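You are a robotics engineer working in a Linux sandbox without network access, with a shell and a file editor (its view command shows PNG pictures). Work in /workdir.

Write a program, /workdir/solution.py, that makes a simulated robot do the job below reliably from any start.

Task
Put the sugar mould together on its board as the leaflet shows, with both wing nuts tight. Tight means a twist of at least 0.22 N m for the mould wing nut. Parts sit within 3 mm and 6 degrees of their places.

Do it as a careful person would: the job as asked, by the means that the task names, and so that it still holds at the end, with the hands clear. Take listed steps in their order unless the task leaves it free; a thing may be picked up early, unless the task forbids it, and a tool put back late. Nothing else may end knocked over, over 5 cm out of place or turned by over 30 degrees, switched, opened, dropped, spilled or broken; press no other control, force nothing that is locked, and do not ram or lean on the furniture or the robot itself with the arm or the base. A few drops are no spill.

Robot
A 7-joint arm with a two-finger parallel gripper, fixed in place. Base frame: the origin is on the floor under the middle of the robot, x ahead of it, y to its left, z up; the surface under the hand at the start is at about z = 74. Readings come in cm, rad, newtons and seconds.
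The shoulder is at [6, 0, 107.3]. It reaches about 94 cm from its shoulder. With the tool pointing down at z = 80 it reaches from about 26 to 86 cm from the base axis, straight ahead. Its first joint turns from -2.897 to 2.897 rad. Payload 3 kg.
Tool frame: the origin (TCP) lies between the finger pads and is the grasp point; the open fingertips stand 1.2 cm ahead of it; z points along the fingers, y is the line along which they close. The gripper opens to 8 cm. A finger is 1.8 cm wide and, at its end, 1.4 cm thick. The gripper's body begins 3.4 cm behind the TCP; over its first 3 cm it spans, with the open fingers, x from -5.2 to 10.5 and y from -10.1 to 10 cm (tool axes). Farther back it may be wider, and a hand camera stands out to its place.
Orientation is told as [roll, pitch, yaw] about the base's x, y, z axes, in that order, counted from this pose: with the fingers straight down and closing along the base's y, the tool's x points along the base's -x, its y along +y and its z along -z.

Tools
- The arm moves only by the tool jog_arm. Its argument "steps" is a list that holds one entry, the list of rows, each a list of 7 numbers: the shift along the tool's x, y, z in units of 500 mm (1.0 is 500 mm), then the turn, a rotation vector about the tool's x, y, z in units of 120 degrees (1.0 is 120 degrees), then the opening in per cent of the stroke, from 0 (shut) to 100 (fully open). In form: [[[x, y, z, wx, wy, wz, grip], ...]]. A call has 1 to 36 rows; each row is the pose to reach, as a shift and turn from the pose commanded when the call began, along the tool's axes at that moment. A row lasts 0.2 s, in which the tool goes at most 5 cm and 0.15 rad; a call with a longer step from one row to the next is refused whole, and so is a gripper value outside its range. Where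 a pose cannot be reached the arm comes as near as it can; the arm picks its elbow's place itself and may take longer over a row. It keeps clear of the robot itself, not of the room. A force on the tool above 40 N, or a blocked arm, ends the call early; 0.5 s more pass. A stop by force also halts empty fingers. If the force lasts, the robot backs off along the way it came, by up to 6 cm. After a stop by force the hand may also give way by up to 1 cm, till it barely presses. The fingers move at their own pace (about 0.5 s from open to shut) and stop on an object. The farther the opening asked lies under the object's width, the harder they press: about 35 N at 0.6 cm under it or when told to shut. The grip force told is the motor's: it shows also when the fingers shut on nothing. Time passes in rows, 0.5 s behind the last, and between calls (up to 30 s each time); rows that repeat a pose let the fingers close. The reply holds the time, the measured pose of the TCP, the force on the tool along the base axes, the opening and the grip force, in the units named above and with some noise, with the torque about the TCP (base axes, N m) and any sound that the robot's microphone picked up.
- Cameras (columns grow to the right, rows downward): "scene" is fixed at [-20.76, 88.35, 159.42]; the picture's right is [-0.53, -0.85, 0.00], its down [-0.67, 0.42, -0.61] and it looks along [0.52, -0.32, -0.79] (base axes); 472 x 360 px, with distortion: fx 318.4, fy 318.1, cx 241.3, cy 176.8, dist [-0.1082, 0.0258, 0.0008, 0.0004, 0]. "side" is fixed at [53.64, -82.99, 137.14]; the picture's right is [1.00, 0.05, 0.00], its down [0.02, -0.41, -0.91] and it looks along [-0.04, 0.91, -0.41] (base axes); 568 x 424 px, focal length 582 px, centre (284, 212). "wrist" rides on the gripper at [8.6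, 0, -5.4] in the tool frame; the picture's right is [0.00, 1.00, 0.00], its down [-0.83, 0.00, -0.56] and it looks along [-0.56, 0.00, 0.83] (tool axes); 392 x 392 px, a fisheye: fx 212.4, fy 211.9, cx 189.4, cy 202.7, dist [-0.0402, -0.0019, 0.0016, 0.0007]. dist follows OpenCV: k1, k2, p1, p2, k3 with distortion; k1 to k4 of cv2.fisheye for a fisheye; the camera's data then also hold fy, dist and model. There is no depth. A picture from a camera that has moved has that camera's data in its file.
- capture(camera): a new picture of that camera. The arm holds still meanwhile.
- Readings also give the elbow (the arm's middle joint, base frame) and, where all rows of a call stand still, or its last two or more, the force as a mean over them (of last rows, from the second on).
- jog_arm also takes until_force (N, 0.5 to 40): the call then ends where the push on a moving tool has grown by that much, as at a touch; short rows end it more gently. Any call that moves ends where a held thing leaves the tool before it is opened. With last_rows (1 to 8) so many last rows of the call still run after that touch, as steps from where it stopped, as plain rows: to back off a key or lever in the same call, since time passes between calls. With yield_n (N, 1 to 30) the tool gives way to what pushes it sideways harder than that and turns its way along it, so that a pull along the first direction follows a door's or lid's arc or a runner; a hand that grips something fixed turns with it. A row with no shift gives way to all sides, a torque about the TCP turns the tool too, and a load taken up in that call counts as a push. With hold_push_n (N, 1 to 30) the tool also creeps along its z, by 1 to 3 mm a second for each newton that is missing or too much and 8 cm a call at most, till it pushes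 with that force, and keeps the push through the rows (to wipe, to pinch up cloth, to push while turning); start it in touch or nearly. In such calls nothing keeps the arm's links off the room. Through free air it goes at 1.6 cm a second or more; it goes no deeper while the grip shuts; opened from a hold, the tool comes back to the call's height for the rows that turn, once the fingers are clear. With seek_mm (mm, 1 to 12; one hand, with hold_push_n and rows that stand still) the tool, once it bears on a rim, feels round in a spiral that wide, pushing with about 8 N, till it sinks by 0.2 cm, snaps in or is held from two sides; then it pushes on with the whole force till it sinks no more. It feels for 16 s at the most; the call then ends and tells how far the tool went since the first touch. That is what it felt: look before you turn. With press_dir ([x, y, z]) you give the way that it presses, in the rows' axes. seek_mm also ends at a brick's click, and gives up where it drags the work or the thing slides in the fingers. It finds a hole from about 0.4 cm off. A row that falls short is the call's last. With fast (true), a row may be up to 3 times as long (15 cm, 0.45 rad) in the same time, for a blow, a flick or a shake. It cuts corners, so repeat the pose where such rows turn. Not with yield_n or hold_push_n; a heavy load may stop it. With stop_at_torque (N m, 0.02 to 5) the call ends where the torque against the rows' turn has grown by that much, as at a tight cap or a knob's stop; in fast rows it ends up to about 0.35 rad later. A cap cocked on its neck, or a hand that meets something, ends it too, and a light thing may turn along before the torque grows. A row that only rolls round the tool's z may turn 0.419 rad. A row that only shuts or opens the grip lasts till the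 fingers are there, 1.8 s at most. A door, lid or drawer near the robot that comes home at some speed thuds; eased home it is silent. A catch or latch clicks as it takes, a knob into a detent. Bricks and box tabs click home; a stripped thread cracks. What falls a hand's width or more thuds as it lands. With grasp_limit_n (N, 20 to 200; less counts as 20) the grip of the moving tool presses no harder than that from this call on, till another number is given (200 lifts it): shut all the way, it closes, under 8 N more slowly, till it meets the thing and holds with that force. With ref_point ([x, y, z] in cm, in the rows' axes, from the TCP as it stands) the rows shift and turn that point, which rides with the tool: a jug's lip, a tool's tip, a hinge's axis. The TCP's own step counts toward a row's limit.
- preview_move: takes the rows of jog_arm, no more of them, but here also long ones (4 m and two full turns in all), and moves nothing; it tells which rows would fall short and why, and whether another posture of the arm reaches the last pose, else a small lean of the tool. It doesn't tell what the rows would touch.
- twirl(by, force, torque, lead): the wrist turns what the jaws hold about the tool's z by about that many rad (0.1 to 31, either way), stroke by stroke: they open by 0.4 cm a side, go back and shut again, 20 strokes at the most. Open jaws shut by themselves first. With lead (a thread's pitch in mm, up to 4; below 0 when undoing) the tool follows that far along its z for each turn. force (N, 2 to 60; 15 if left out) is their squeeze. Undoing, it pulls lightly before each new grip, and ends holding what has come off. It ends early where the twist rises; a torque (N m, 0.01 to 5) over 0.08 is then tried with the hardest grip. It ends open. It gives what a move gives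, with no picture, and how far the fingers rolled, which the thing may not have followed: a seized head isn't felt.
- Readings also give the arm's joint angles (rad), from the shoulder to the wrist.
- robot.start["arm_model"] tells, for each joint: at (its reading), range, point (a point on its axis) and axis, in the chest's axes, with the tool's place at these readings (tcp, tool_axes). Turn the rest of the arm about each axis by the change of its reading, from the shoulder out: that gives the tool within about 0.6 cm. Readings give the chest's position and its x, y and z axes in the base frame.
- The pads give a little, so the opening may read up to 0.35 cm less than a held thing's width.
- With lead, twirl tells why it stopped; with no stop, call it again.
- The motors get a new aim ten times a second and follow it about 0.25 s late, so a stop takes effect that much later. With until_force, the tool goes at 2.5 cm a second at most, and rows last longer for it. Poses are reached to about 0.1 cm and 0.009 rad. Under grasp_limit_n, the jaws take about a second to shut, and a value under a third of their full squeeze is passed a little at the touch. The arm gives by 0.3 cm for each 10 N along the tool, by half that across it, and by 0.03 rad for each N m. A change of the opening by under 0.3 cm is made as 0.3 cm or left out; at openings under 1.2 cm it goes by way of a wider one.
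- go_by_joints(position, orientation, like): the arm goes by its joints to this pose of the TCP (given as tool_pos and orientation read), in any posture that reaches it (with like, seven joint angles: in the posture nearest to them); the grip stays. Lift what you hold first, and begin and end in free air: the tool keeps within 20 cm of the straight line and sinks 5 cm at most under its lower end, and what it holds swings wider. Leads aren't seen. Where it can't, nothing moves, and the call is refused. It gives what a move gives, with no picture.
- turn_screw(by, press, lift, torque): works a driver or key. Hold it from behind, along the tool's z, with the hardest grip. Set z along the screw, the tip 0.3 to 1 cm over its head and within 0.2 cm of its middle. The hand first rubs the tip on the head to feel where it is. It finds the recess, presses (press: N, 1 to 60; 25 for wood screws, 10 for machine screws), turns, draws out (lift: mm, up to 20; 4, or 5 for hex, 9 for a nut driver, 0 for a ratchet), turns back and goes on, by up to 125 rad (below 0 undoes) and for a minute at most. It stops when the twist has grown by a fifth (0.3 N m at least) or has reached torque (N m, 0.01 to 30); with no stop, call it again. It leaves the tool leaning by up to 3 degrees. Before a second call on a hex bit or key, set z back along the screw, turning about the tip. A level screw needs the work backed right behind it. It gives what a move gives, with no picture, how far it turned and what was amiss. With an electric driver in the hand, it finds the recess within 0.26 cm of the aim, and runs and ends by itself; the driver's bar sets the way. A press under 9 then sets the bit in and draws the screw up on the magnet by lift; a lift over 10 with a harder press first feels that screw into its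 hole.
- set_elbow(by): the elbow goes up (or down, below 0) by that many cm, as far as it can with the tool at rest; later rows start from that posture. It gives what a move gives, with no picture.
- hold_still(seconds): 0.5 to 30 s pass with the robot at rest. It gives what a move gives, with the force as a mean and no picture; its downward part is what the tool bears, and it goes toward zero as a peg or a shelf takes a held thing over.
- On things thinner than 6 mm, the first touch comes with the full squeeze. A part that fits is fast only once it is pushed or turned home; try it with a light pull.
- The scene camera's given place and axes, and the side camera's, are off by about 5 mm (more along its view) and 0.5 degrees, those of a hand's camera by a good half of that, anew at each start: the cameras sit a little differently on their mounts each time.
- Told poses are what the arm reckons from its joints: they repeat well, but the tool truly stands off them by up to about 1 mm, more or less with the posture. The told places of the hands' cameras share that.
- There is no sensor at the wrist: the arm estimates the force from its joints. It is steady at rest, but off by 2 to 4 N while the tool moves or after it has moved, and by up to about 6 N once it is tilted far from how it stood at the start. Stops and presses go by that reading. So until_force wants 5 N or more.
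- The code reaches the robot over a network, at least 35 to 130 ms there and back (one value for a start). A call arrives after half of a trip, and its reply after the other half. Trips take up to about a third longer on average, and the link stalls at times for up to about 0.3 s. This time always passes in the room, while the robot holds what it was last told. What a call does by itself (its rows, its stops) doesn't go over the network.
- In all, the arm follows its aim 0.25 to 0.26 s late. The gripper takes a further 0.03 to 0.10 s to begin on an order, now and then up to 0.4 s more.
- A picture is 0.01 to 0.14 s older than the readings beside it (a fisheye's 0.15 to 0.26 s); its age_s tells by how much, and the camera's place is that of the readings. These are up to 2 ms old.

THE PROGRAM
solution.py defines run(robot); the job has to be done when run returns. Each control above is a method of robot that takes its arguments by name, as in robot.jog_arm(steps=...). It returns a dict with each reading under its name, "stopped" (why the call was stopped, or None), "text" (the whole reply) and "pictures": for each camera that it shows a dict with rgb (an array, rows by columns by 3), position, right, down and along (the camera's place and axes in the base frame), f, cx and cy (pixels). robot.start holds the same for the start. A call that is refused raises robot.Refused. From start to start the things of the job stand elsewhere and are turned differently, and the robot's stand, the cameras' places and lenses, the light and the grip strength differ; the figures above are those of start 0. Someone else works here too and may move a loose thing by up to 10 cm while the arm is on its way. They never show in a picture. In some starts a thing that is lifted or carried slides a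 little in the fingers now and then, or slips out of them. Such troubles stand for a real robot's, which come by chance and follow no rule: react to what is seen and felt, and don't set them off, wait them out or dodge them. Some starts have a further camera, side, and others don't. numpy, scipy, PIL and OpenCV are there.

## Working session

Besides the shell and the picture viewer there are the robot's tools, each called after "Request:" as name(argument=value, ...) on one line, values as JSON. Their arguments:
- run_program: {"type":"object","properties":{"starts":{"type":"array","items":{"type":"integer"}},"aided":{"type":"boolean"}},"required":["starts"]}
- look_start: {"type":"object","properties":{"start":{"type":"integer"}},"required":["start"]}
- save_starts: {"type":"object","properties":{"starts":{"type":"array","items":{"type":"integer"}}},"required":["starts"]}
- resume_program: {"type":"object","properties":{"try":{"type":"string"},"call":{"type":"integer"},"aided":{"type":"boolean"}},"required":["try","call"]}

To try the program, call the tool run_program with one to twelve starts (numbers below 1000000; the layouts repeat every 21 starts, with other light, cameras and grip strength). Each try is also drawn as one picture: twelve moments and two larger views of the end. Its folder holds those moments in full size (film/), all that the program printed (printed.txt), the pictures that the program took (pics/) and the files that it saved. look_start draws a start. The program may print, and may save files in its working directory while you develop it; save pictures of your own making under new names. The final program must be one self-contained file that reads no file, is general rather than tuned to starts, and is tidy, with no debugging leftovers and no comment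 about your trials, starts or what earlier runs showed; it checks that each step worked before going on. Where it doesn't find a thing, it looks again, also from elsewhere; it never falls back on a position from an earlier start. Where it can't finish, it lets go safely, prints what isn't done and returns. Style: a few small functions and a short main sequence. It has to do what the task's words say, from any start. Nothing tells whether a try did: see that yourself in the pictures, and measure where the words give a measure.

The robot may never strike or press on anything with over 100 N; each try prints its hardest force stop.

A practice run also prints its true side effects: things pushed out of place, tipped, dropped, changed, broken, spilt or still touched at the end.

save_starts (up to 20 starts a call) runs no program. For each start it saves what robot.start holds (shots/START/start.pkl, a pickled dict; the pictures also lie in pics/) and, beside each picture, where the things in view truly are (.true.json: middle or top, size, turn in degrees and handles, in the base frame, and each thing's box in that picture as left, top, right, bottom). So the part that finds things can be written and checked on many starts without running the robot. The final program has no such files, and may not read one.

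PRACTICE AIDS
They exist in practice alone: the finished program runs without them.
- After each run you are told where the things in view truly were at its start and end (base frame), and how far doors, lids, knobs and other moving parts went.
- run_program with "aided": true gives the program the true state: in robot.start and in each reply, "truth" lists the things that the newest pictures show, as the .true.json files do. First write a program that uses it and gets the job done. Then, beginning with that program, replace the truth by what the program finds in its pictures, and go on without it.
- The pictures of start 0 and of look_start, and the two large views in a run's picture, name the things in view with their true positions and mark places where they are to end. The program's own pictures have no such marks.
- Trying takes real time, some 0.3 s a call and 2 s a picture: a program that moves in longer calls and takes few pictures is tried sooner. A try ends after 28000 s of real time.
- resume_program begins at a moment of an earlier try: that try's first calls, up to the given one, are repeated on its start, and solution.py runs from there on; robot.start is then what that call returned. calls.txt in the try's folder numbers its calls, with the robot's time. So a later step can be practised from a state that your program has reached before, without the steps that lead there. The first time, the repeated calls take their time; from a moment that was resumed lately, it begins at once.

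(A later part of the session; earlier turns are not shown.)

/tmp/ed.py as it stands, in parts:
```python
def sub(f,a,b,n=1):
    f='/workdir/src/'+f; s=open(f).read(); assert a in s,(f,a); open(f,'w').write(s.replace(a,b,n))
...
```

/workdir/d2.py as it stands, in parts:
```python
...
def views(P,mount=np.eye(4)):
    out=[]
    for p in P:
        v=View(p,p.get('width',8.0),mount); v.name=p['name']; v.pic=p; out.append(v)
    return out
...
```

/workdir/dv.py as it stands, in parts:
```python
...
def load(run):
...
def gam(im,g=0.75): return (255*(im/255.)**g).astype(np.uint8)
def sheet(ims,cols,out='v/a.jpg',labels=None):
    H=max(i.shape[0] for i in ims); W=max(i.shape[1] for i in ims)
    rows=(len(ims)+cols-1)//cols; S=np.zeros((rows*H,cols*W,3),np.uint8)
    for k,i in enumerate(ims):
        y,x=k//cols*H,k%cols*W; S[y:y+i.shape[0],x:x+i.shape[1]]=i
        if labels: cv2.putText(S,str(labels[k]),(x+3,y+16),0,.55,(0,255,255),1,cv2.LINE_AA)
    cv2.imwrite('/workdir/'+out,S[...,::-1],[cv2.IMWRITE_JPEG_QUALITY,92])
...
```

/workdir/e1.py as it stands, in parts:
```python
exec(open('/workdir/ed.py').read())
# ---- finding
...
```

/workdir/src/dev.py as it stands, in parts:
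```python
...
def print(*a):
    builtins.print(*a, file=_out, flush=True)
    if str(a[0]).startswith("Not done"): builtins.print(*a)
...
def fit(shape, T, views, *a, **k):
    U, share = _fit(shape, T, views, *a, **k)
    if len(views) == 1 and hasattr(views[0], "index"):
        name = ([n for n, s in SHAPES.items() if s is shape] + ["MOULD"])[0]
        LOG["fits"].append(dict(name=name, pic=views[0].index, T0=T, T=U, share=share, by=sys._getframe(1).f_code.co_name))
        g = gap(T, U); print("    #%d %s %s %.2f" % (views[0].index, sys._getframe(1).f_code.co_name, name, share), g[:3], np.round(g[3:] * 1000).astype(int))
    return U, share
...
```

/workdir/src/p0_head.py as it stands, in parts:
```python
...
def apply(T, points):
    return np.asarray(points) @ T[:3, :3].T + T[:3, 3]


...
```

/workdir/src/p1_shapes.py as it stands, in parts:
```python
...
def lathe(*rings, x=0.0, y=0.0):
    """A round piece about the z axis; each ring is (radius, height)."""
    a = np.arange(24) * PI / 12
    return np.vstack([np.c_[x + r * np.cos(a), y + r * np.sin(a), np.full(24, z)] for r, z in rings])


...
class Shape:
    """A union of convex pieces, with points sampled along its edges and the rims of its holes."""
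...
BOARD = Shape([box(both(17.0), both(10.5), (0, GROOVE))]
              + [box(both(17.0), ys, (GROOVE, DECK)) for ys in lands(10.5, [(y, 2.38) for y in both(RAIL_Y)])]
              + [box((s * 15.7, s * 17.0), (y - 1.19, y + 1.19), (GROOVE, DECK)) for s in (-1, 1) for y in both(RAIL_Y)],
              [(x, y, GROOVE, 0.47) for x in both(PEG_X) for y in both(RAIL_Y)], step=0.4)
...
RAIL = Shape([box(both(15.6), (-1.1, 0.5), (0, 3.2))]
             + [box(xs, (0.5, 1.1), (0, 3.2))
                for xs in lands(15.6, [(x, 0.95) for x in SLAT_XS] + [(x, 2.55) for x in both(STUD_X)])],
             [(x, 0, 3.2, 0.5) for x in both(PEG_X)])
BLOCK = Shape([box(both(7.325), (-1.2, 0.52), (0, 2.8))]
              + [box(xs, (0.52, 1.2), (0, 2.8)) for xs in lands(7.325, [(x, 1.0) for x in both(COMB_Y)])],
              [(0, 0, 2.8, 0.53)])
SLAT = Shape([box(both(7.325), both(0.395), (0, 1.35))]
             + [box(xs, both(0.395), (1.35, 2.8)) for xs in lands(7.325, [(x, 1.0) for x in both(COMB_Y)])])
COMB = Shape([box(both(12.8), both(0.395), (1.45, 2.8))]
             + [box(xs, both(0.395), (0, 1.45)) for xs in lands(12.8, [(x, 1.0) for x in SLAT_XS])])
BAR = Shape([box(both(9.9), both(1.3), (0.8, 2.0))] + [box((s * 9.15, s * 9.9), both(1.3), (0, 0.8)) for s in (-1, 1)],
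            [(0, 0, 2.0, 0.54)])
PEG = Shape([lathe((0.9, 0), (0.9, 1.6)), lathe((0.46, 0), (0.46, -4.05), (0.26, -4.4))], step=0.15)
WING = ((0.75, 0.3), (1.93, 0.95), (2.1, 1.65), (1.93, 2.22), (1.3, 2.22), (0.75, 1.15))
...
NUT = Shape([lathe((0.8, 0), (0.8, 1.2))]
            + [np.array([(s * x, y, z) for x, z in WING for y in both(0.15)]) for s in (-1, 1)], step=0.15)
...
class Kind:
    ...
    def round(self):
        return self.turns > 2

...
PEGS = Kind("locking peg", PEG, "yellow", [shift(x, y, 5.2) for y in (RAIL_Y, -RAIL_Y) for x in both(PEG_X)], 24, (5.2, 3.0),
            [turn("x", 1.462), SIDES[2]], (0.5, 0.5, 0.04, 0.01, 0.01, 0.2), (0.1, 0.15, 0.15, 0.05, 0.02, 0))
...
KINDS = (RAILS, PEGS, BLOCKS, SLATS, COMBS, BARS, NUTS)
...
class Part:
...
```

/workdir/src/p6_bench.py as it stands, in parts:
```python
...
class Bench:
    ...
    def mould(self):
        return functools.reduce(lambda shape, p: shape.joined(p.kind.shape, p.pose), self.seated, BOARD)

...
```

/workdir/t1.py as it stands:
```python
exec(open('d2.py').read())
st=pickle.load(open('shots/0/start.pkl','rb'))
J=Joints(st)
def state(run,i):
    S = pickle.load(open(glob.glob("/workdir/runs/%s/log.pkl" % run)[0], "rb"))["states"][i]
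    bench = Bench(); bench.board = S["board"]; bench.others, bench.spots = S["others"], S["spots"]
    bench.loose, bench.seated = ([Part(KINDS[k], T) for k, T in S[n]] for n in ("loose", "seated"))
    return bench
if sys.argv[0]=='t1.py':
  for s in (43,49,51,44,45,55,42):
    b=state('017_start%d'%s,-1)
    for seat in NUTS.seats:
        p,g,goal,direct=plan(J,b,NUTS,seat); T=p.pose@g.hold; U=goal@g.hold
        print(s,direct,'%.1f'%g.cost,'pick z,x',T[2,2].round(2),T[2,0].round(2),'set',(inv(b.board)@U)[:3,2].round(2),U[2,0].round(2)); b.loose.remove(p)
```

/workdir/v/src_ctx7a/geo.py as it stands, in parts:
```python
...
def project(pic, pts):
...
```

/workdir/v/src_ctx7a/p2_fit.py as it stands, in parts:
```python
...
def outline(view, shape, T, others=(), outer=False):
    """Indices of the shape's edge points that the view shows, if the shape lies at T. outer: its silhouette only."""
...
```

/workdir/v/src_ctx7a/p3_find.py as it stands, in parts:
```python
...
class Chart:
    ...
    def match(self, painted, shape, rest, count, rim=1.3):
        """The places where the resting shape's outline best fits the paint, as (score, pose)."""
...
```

View /workdir/v/a.jpg

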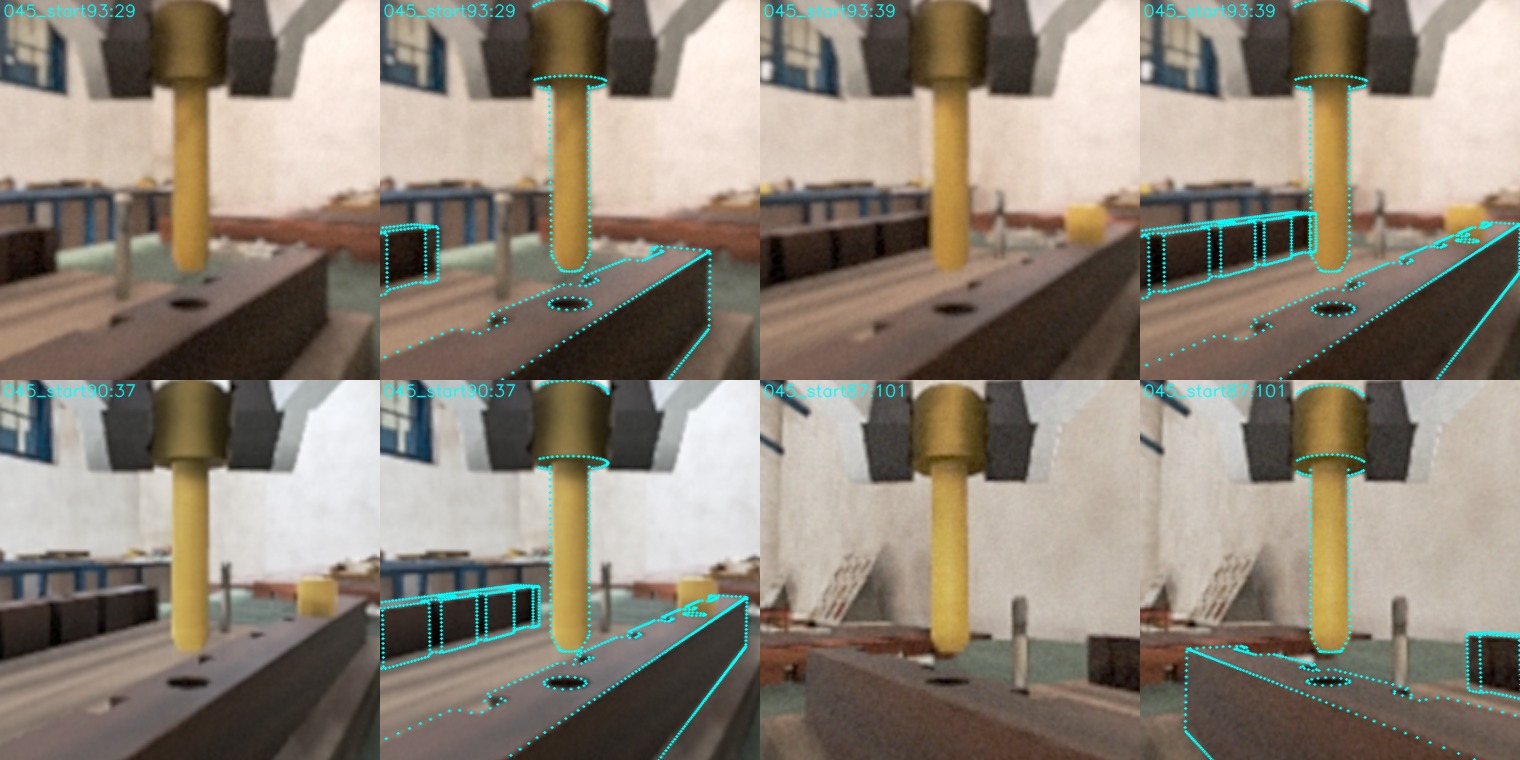

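```bash
cd /workdir; cat > t19.py <<'EOF'
"peg dims from take pictures; pose from the grip"
exec(open('d2.py').read())
import re
S=[]
for d in sorted(glob.glob('runs/045_*')+glob.glob('runs/034_*')):
    L=pickle.load(open(d+'/log.pkl','rb')); P=load(d[5:])
    for f in L['fits']:
        if f['by']=='take' and f['name']=='PEG':
            i=f['pic']; H0=inv(P[i]['tool'])@f['T0']; sl=np.degrees(np.arcsin(-H0[2,2]))
            if abs(P[i]['width']-1.7)<.2 and H0[0,2]<0 and sl>28:
                G=[g for g in L['fits'] if g['pic']==i+1 and g['name']=='PEG']
                if G and G[0]['by']=='check_hold': S.append((views([P[i]],P[i]['mount'])[0],views([P[i+1]],P[i+1]['mount'])[0],H0))
print(len(S))
for r,l,t,hr in [(.46,4.4,.26,.9),(.45,4.4,.26,.9),(.44,4.4,.26,.9),(.45,4.35,.26,.9),(.45,4.45,.26,.9),(.45,4.4,.22,.9),(.45,4.4,.26,.88)]:
    sh=Shape([lathe((hr,0),(hr,1.6)),lathe((r,0),(r,.35-l),(t,-l))],step=.15); out=[]
    for k in (0,1):
        R=[]
        for s in S:
            v,H0=s[k],s[2]; T0=v.tool@H0; T,share=fit(sh,T0,[v],PEGS.slide,(.3,.15,.06,.04)); D=inv(T0)@T; sg=np.sign(H0[2,1])
            R.append((sg*(apply(D,(0,0,-4.4)))[1],sg*apply(D,(0,0,.8))[1],D[2,3],share))
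        R=np.array(R); out.append('tip %.2f+-%.2f head %.2f along %.2f share %.2f'%(np.median(R[:,0]),1.48*np.median(abs(R[:,0]-np.median(R[:,0]))),*np.median(R[:,1:],0)))
    print(r,l,t,hr,*out,sep=' | ')
EOF
python t19.py; python - <<'EOF'
import glob,re,numpy as np
D={}
for f in glob.glob('/workdir/runs/045_*/log.txt')+glob.glob('/workdir/runs/034_*/log.txt'):
    for l in open(f):
        m=re.match(r'\s+#\d+ (inspect|approach|take|locate_mould) (\w+) ([\d.]+)',l)
        if m: D.setdefault((m[1],m[2]),[]).append(float(m[3]))
for k in sorted(D): a=np.sort(D[k]); print(k,len(a),a[:7],np.percentile(a,[10,50]).round(2))
EOF
```

```text
36
0.46 | 4.4 | 0.26 | 0.9 | tip 0.17+-0.05 head 0.04 along -0.01 share 0.82 | tip 0.19+-0.05 head 0.10 along -0.02 share 0.69
0.45 | 4.4 | 0.26 | 0.9 | tip 0.14+-0.05 head -0.00 along -0.01 share 0.83 | tip 0.18+-0.06 head 0.11 along -0.03 share 0.74
0.44 | 4.4 | 0.26 | 0.9 | tip 0.08+-0.08 head -0.01 along -0.02 share 0.80 | tip 0.16+-0.07 head 0.10 along -0.03 share 0.81
0.45 | 4.35 | 0.26 | 0.9 | tip 0.03+-0.04 head 0.02 along -0.04 share 0.86 | tip 0.10+-0.04 head 0.04 along -0.05 share 0.75
0.45 | 4.45 | 0.26 | 0.9 | tip 0.19+-0.07 head 0.02 along 0.01 share 0.80 | tip 0.23+-0.11 head 0.11 along -0.01 share 0.72
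0.45 | 4.4 | 0.22 | 0.9 | tip 0.12+-0.05 head 0.01 along -0.01 share 0.82 | tip 0.16+-0.05 head 0.10 along -0.03 share 0.74
0.45 | 4.4 | 0.26 | 0.88 | tip 0.13+-0.06 head -0.01 along -0.01 share 0.82 | tip 0.16+-0.07 head 0.11 along -0.03 share 0.72
('approach', 'BAR') 37 [0.85 0.89 0.9  0.9  0.91 0.91 0.92] [0.91 0.98]
('approach', 'BLOCK') 38 [0.79 0.85 0.86 0.86 0.86 0.86 0.88] [0.86 0.94]
('approach', 'COMB') 38 [0.7  0.7  0.74 0.81 0.81 0.82 0.83] [0.81 0.94]
('approach', 'NUT') 231 [0.   0.   0.   0.01 0.01 0.05 0.1 ] [0.3  0.46]
('approach', 'PEG') 124 [0.46 0.46 0.49 0.58 0.61 0.64 0.65] [0.7  0.76]
('approach', 'RAIL') 42 [0.04 0.53 0.71 0.77 0.78 0.79 0.8 ] [0.78 0.88]
('approach', 'SLAT') 101 [0.14 0.69 0.71 0.75 0.78 0.78 0.79] [0.8  0.89]
('inspect', 'BAR') 36 [0.91 0.92 0.93 0.93 0.93 0.93 0.94] [0.93 0.95]
('inspect', 'BLOCK') 38 [0.76 0.82 0.84 0.85 0.86 0.86 0.86] [0.86 0.9 ]
('inspect', 'COMB') 36 [0.69 0.71 0.76 0.76 0.78 0.78 0.79] [0.77 0.83]
('inspect', 'NUT') 481 [0.22 0.29 0.3  0.32 0.33 0.33 0.34] [0.4 0.5]
('inspect', 'PEG') 81 [0.36 0.41 0.51 0.54 0.54 0.57 0.57] [0.59 0.69]
('inspect', 'RAIL') 41 [0.34 0.66 0.66 0.67 0.67 0.68 0.71] [0.67 0.76]
('inspect', 'SLAT') 94 [0.7  0.73 0.74 0.75 0.75 0.77 0.77] [0.82 0.92]
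('locate_mould', 'BOARD') 54 [0.86 0.87 0.87 0.88 0.89 0.9  0.9 ] [0.9  0.94]
('locate_mould', 'MOULD') 1601 [0.35 0.37 0.39 0.41 0.42 0.42 0.43] [0.6 0.7]
('take', 'BAR') 37 [0.38 0.39 0.42 0.43 0.45 0.46 0.46] [0.44 0.52]
('take', 'BLOCK') 38 [0.37 0.61 0.7  0.73 0.77 0.78 0.79] [0.76 0.86]
('take', 'COMB') 38 [0.71 0.78 0.79 0.81 0.81 0.83 0.83] [0.81 0.9 ]
('take', 'NUT') 43 [0.32 0.42 0.51 0.52 0.53 0.53 0.53] [0.53 0.63]
('take', 'PEG') 113 [0.16 0.3  0.36 0.36 0.38 0.38 0.44] [0.55 0.76]
('take', 'RAIL') 41 [0.41 0.48 0.61 0.75 0.76 0.76 0.77] [0.76 0.84]
('take', 'SLAT') 100 [0.29 0.54 0.6  0.62 0.64 0.64 0.7 ] [0.73 0.85]
```

```bash
cd /workdir; sed -i 's/^for r,l,t,hr in .*/for r,l,t,hr in [(.45,4.3,.26,.9),(.44,4.35,.26,.9),(.44,4.32,.26,.9),(.44,4.32,.3,.9),(.44,4.32,.22,.9),(.43,4.32,.26,.9),(.44,4.32,.26,.885)]:/' t19.py; python t19.py; grep -n "locate_mould MOULD 0.\(3\|4[0-3]\)" runs/045_*/log.txt runs/034_*/log.txt | cut -c1-110; grep -n "approach PEG 0.[345]" runs/045_*/log.txt runs/034_*/log.txt | cut -c1-110;  grep -n "take PEG 0.[0-3]\|take SLAT 0.2\|take BLOCK 0.3\|take RAIL 0.4" runs/045_*/log.txt runs/034_*/log.txt | cut -c1-110
```

```text
36
0.45 | 4.3 | 0.26 | 0.9 | tip -0.07+-0.04 head -0.05 along -0.07 share 0.88 | tip 0.01+-0.05 head -0.03 along -0.06 share 0.73
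0.44 | 4.35 | 0.26 | 0.9 | tip -0.00+-0.06 head -0.02 along -0.04 share 0.86 | tip 0.09+-0.05 head 0.04 along -0.05 share 0.80
0.44 | 4.32 | 0.26 | 0.9 | tip -0.06+-0.05 head -0.03 along -0.05 share 0.86 | tip 0.05+-0.05 head -0.01 along -0.06 share 0.81
0.44 | 4.32 | 0.3 | 0.9 | tip -0.02+-0.05 head -0.02 along -0.04 share 0.86 | tip 0.07+-0.04 head 0.01 along -0.05 share 0.81
0.44 | 4.32 | 0.22 | 0.9 | tip -0.08+-0.05 head -0.04 along -0.06 share 0.87 | tip 0.02+-0.06 head -0.03 along -0.06 share 0.79
0.43 | 4.32 | 0.26 | 0.9 | tip -0.08+-0.05 head -0.05 along -0.05 share 0.84 | tip 0.03+-0.05 head -0.02 along -0.06 share 0.86
0.44 | 4.32 | 0.26 | 0.885 | tip -0.07+-0.04 head -0.03 along -0.05 share 0.85 | tip 0.03+-0.05 head 0.00 along -0.06 share 0.79
runs/045_start89/log.txt:278:    #125 locate_mould MOULD 0.42 [ 0.05 -0.    0.03] [ 1  2 -3]
runs/045_start93/log.txt:332:    #123 locate_mould MOULD 0.39 [ 0.04  0.05 -0.03] [ 1  4 -2]
runs/045_start93/log.txt:335:    #124 locate_mould MOULD 0.42 [ 0.02  0.06 -0.04] [ 1  3 -2]
runs/034_start10/log.txt:283:    #121 locate_mould MOULD 0.35 [ 0.03 -0.13 -0.01] [-2  0  4]
runs/034_start65/log.txt:307:    #161 locate_mould MOULD 0.43 [ 0.05 -0.02 -0.04] [ 1  4 -1]
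runs/034_start65/log.txt:310:    #162 locate_mould MOULD 0.41 [ 0.05 -0.07 -0.02] [ 1  3 -2]
runs/034_start65/log.txt:313:    #163 locate_mould MOULD 0.37 [ 0.07 -0.04 -0.03] [ 1  2 -1]
runs/045_start86/log.txt:98:    #57 approach PEG 0.46 [-0.07  0.02 -0.17] [-1 24  3]
runs/045_start93/log.txt:100:    #47 approach PEG 0.58 [-0.01  0.02 -0.1 ] [-6  4  1]
runs/034_start65/log.txt:72:    #40 approach PEG 0.46 [-0.08  0.01 -0.08] [-1 25  3]
runs/034_start74/log.txt:77:    #45 approach PEG 0.49 [ 0.02 -0.   -0.  ] [ -1 -10  -1]
runs/045_start84/log.txt:68:    #42 take PEG 0.38 [-0.05  0.08  0.01] [-14  -3   0]
runs/045_start84/log.txt:87:    #49 take PEG 0.36 [-0.04  0.04  0.01] [-6 -3  0]
runs/045_start85/log.txt:41:    #32 take PEG 0.30 [ 0.07 -0.06 -0.01] [-14  -1   0]
runs/045_start85/log.txt:152:    #60 take BLOCK 0.37 [-0.01  0.02 -0.  ] [-1  0 -4]
runs/045_start86/log.txt:17:    #23 take RAIL 0.48 [ 0.   -0.02 -0.01] [ 2  0 -2]
runs/045_start90/log.txt:10:    #19 take RAIL 0.41 [ 0.03  0.08 -0.01] [-6  0 -2]
runs/045_start90/log.txt:141:    #66 take PEG 0.36 [-0.02  0.04 -0.01] [-5 -1  0]
runs/034_start29/log.txt:74:    #42 take PEG 0.38 [ 0.02  0.08 -0.01] [-20  -1   0]
runs/034_start65/log.txt:106:    #90 take PEG 0.16 [ 0.02  0.03 -0.04] [-3  1  0]
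runs/034_start74/log.txt:201:    #101 take SLAT 0.29 [ 0.01  0.02 -0.01] [ 0  0 -5]
```

```bash
cd /workdir; cat > t20.py <<'EOF'
"t20.py run:pic... : whole picture with all fits (mould too)"
exec(open('d2.py').read())
S=dict(BOARD=BOARD,RAIL=RAIL,BLOCK=BLOCK,SLAT=SLAT,COMB=COMB,BAR=BAR,PEG=PEG,NUT=NUT); ims=[]; z=1.3
for a in sys.argv[1:]:
    run,i=a.split(':'); i=int(i); P=load(run); L=pickle.load(open(glob.glob(f'runs/{run}/log.pkl')[0],'rb'))
    v=views([P[i]],P[i]['mount'])[0]; F=[f for f in L['fits'] if f['pic']==i]
    st=[s for s in L['states'] if s['t']<=P[i]['t']][-1]; b=Bench(); b.seated=[Part(KINDS[k],T) for k,T in st['seated']]; S['MOULD']=b.mould()
    im=cv2.resize(gam(P[i]['rgb'][:330]),None,fx=z,fy=z,interpolation=cv2.INTER_CUBIC)
    for n in {f['name'] for f in F}:
        f=max([f for f in F if f['name']==n],key=lambda f:f['share']); sh=S[n]
        for x,y in (v.project(apply(f['T'],sh.points[outline(v,sh,f['T'])]))+.5)*z-.5: cv2.circle(im,(int(x*16),int(y*16)),9,(0,255,255),-1,cv2.LINE_AA,4)
    ims.append(im)
sheet(ims,3,labels=sys.argv[1:])
EOF
python t20.py 034_start10:121 045_start93:123 034_start65:163 045_start86:57 034_start74:45 034_start65:90
```

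```text
(no output)
```

View /workdir/v/a.jpg

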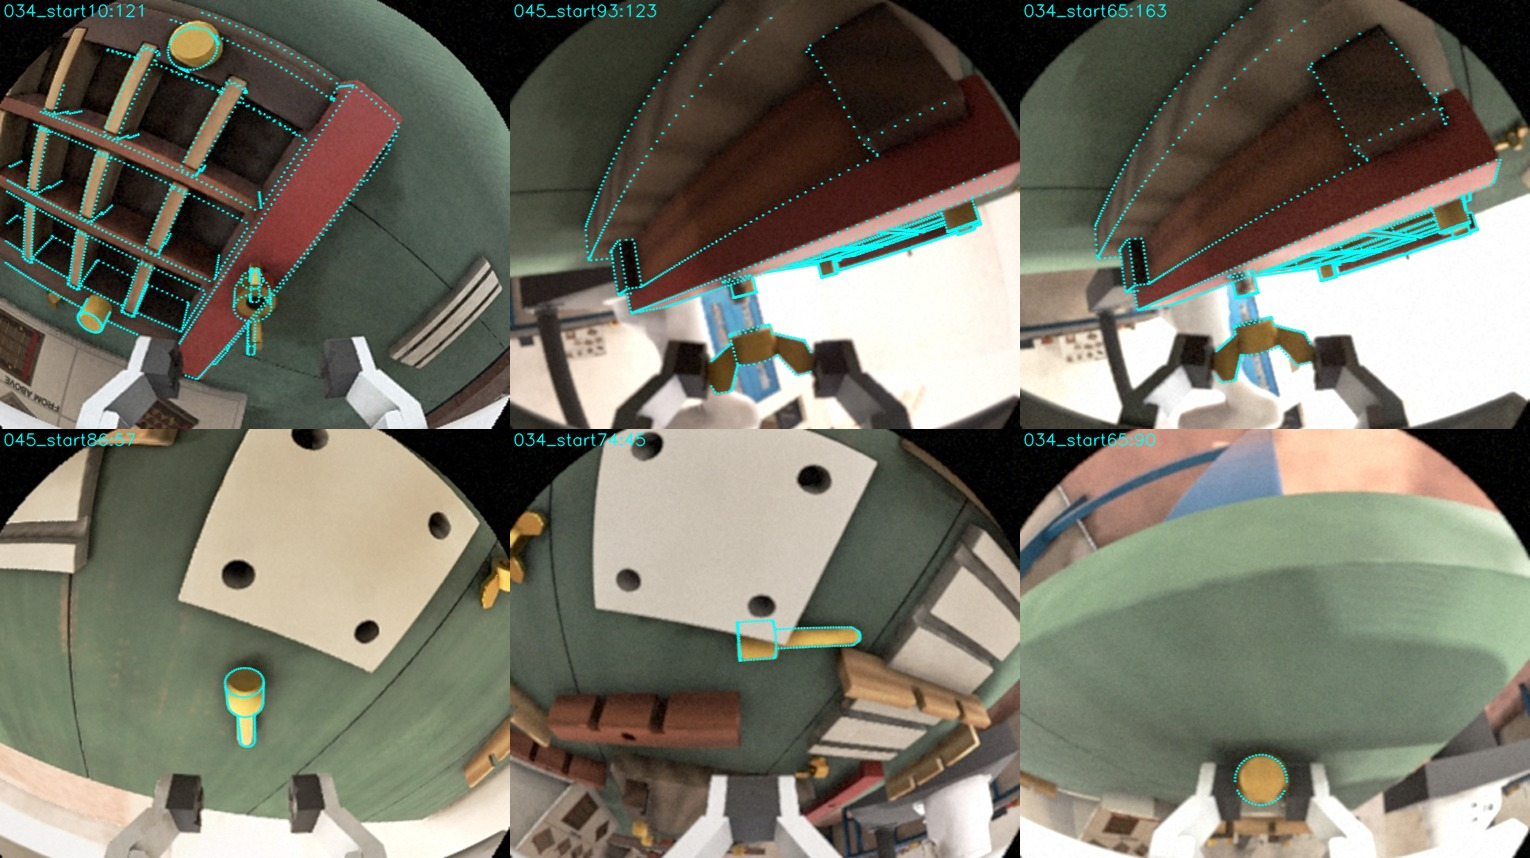

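```bash
cd /workdir; cat t5.py; python - <<'EOF'
import pickle
S=pickle.load(open('/workdir/runs/045_start87/log.pkl','rb'))['states']; print([(i,s['t']) for i,s in enumerate(S)])
EOF
```

```text
exec(open('t1.py').read())
def plot(b,marks=(),out=None,k=5):
    im=np.full((70*k,140*k,3),40,np.uint8); Bi=inv(b.board)
    def dots(P,c):
        for x,y,z in apply(Bi,P): 
            u,v=int((x+70)*k),int((42-y)*k)
            if 0<=u<140*k and 0<=v<70*k: im[v:v+2,u:u+2]=c
    dots(b.spots,(0,80,0)); dots(b.obstacles(),(170,170,170))
    for p in b.loose: dots(p.cloud,(255,255,0) if p.kind.round else (255,120,60))
    for r in (30,80): dots(np.array([(6+r*np.cos(a),r*np.sin(a),74) for a in np.arange(0,6.3,.02)]),(80,80,255))
    for P in marks: dots(P,(0,255,255))
    return im
def where(b,p): return '%s uv %s r %.0f yaw-rel %.0f'%(p.kind.name,apply(inv(b.board),p.pose[:3,3]).round(1),norm(p.pose[:2,3]-SHOULDER[:2]),np.degrees(wrap(np.arctan2(*(-p.pose[1::-1,2] if p.kind.turns>2 else p.pose[1::-1,0]))-bearing(p.pose[:3,3]))))
if sys.argv[0]=='t5.py':
  ims=[]
  for r in sys.argv[1:]:
    r,i=r.split(':'); b=state(r,int(i)); ims.append(plot(b)); print(r,*[where(b,p) for p in b.loose if p.kind.round],sep='\n  ')
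  sheet(ims,2,labels=sys.argv[1:])
[(0, 84.9), (1, 234.3), (2, 291.4), (3, 339.6), (4, 442.2), (5, 508.9), (6, 568.9), (7, 659.9), (8, 727.1), (9, 736.2), (10, 1044.5), (11, 1141.0), (12, 1241.2), (13, 1340.6), (14, 1401.1)]
```

```bash
cd /workdir; python - <<'EOF'
exec(open('/workdir/ed.py').read())
sub('p1_shapes.py','lathe((0.46, 0), (0.46, -4.05), (0.26, -4.4))','lathe((0.44, 0), (0.44, -4.0), (0.26, -4.33))')
EOF
python t5.py 045_start87:10 045_start87:14; tail -22 runs/045_start87/log.txt | cut -c1-150
```

```text
045_start87
  wing nut uv [52.5 15.3  0.8] r 79 yaw-rel -132
  locking peg uv [ -9.3 -11.9   0.9] r 45 yaw-rel -137
  locking peg uv [ 9.1 21.2  0.9] r 73 yaw-rel -112
  wing nut uv [14.7 16.1  0.8] r 68 yaw-rel -140
045_start87
  wing nut uv [52.5 15.3  0.8] r 79 yaw-rel -132
  locking peg uv [ -9.3 -11.9   0.9] r 45 yaw-rel -136
  wing nut uv [14.7 16.1  0.8] r 68 yaw-rel -140
  locking peg uv [-26.9  -3.6   0.9] r 62 yaw-rel 136
    down -0.24 [ 0.04  0.02 -0.24 -0.32  4.99 -0.77]
    #197 locate_mould MOULD 0.78 [-0.04  0.06  0.01] [1 0 2]
    #197 inspect PEG 0.71 [ 0.   -0.01  0.01] [-1  0  0]
    seat [ 0.   -0.01  0.01 -0.63  0.14  0.  ] 0.71
MISHAP no way was found to take the locking peg 1446.5 [24.93 43.71 85.64] 0.0 call 873
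    stock locking peg [ -7.95 -12.42   0.77] up [-0.    0.99  0.11]
MISHAP no way was found to take the locking peg 1536.7 [ 5.21 70.24 97.6 ] 8.0 call 928
    #221 pin_down SLAT 0.66 [ 0.35 -0.19 -0.01] [  0   1 -14]
    stock locking peg [ -8.   -12.4    0.75] up [-0.    0.99  0.11]
MISHAP no way was found to take the locking peg 1621.0 [-2.85 71.55 97.57] 8.0 call 983
    stock locking peg [ -8.01 -12.38   0.76] up [-0.    0.99  0.11]
MISHAP no way was found to take the locking peg 1707.2 [ 0.71 72.14 97.58] 8.0 call 1038
    stock locking peg [ -7.98 -12.39   0.76] up [-0.    0.99  0.11]
MISHAP no way was found to take the locking peg 1791.8 [ 5.25 70.18 97.6 ] 8.0 call 1093
    #263 pin_down SLAT 0.63 [ 0.39 -0.21 -0.02] [  0   1 -15]
    stock locking peg [ -7.99 -12.4    0.76] up [-0.    0.99  0.11]
MISHAP no way was found to take the locking peg 1877.4 [-2.86 71.46 97.6 ] 8.0 call 1148
    stock locking peg [ -8.01 -12.41   0.76] up [-0.    0.99  0.11]
MISHAP no way was found to take the locking peg 1962.4 [ 0.72 72.17 97.61] 8.0 call 1203
    stock locking peg [ -8.   -12.39   0.75] up [-0.    0.99  0.11]
MISHAP no way was found to take the locking peg 2046.0 [ 5.25 70.18 97.6 ] 8.0 call 1258
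Not done, because no way was found to take the locking peg. Still to be fitted: 1 x locking peg, 2 x end block, 5 x cross slat, 2 x long comb, 2 x cla
```

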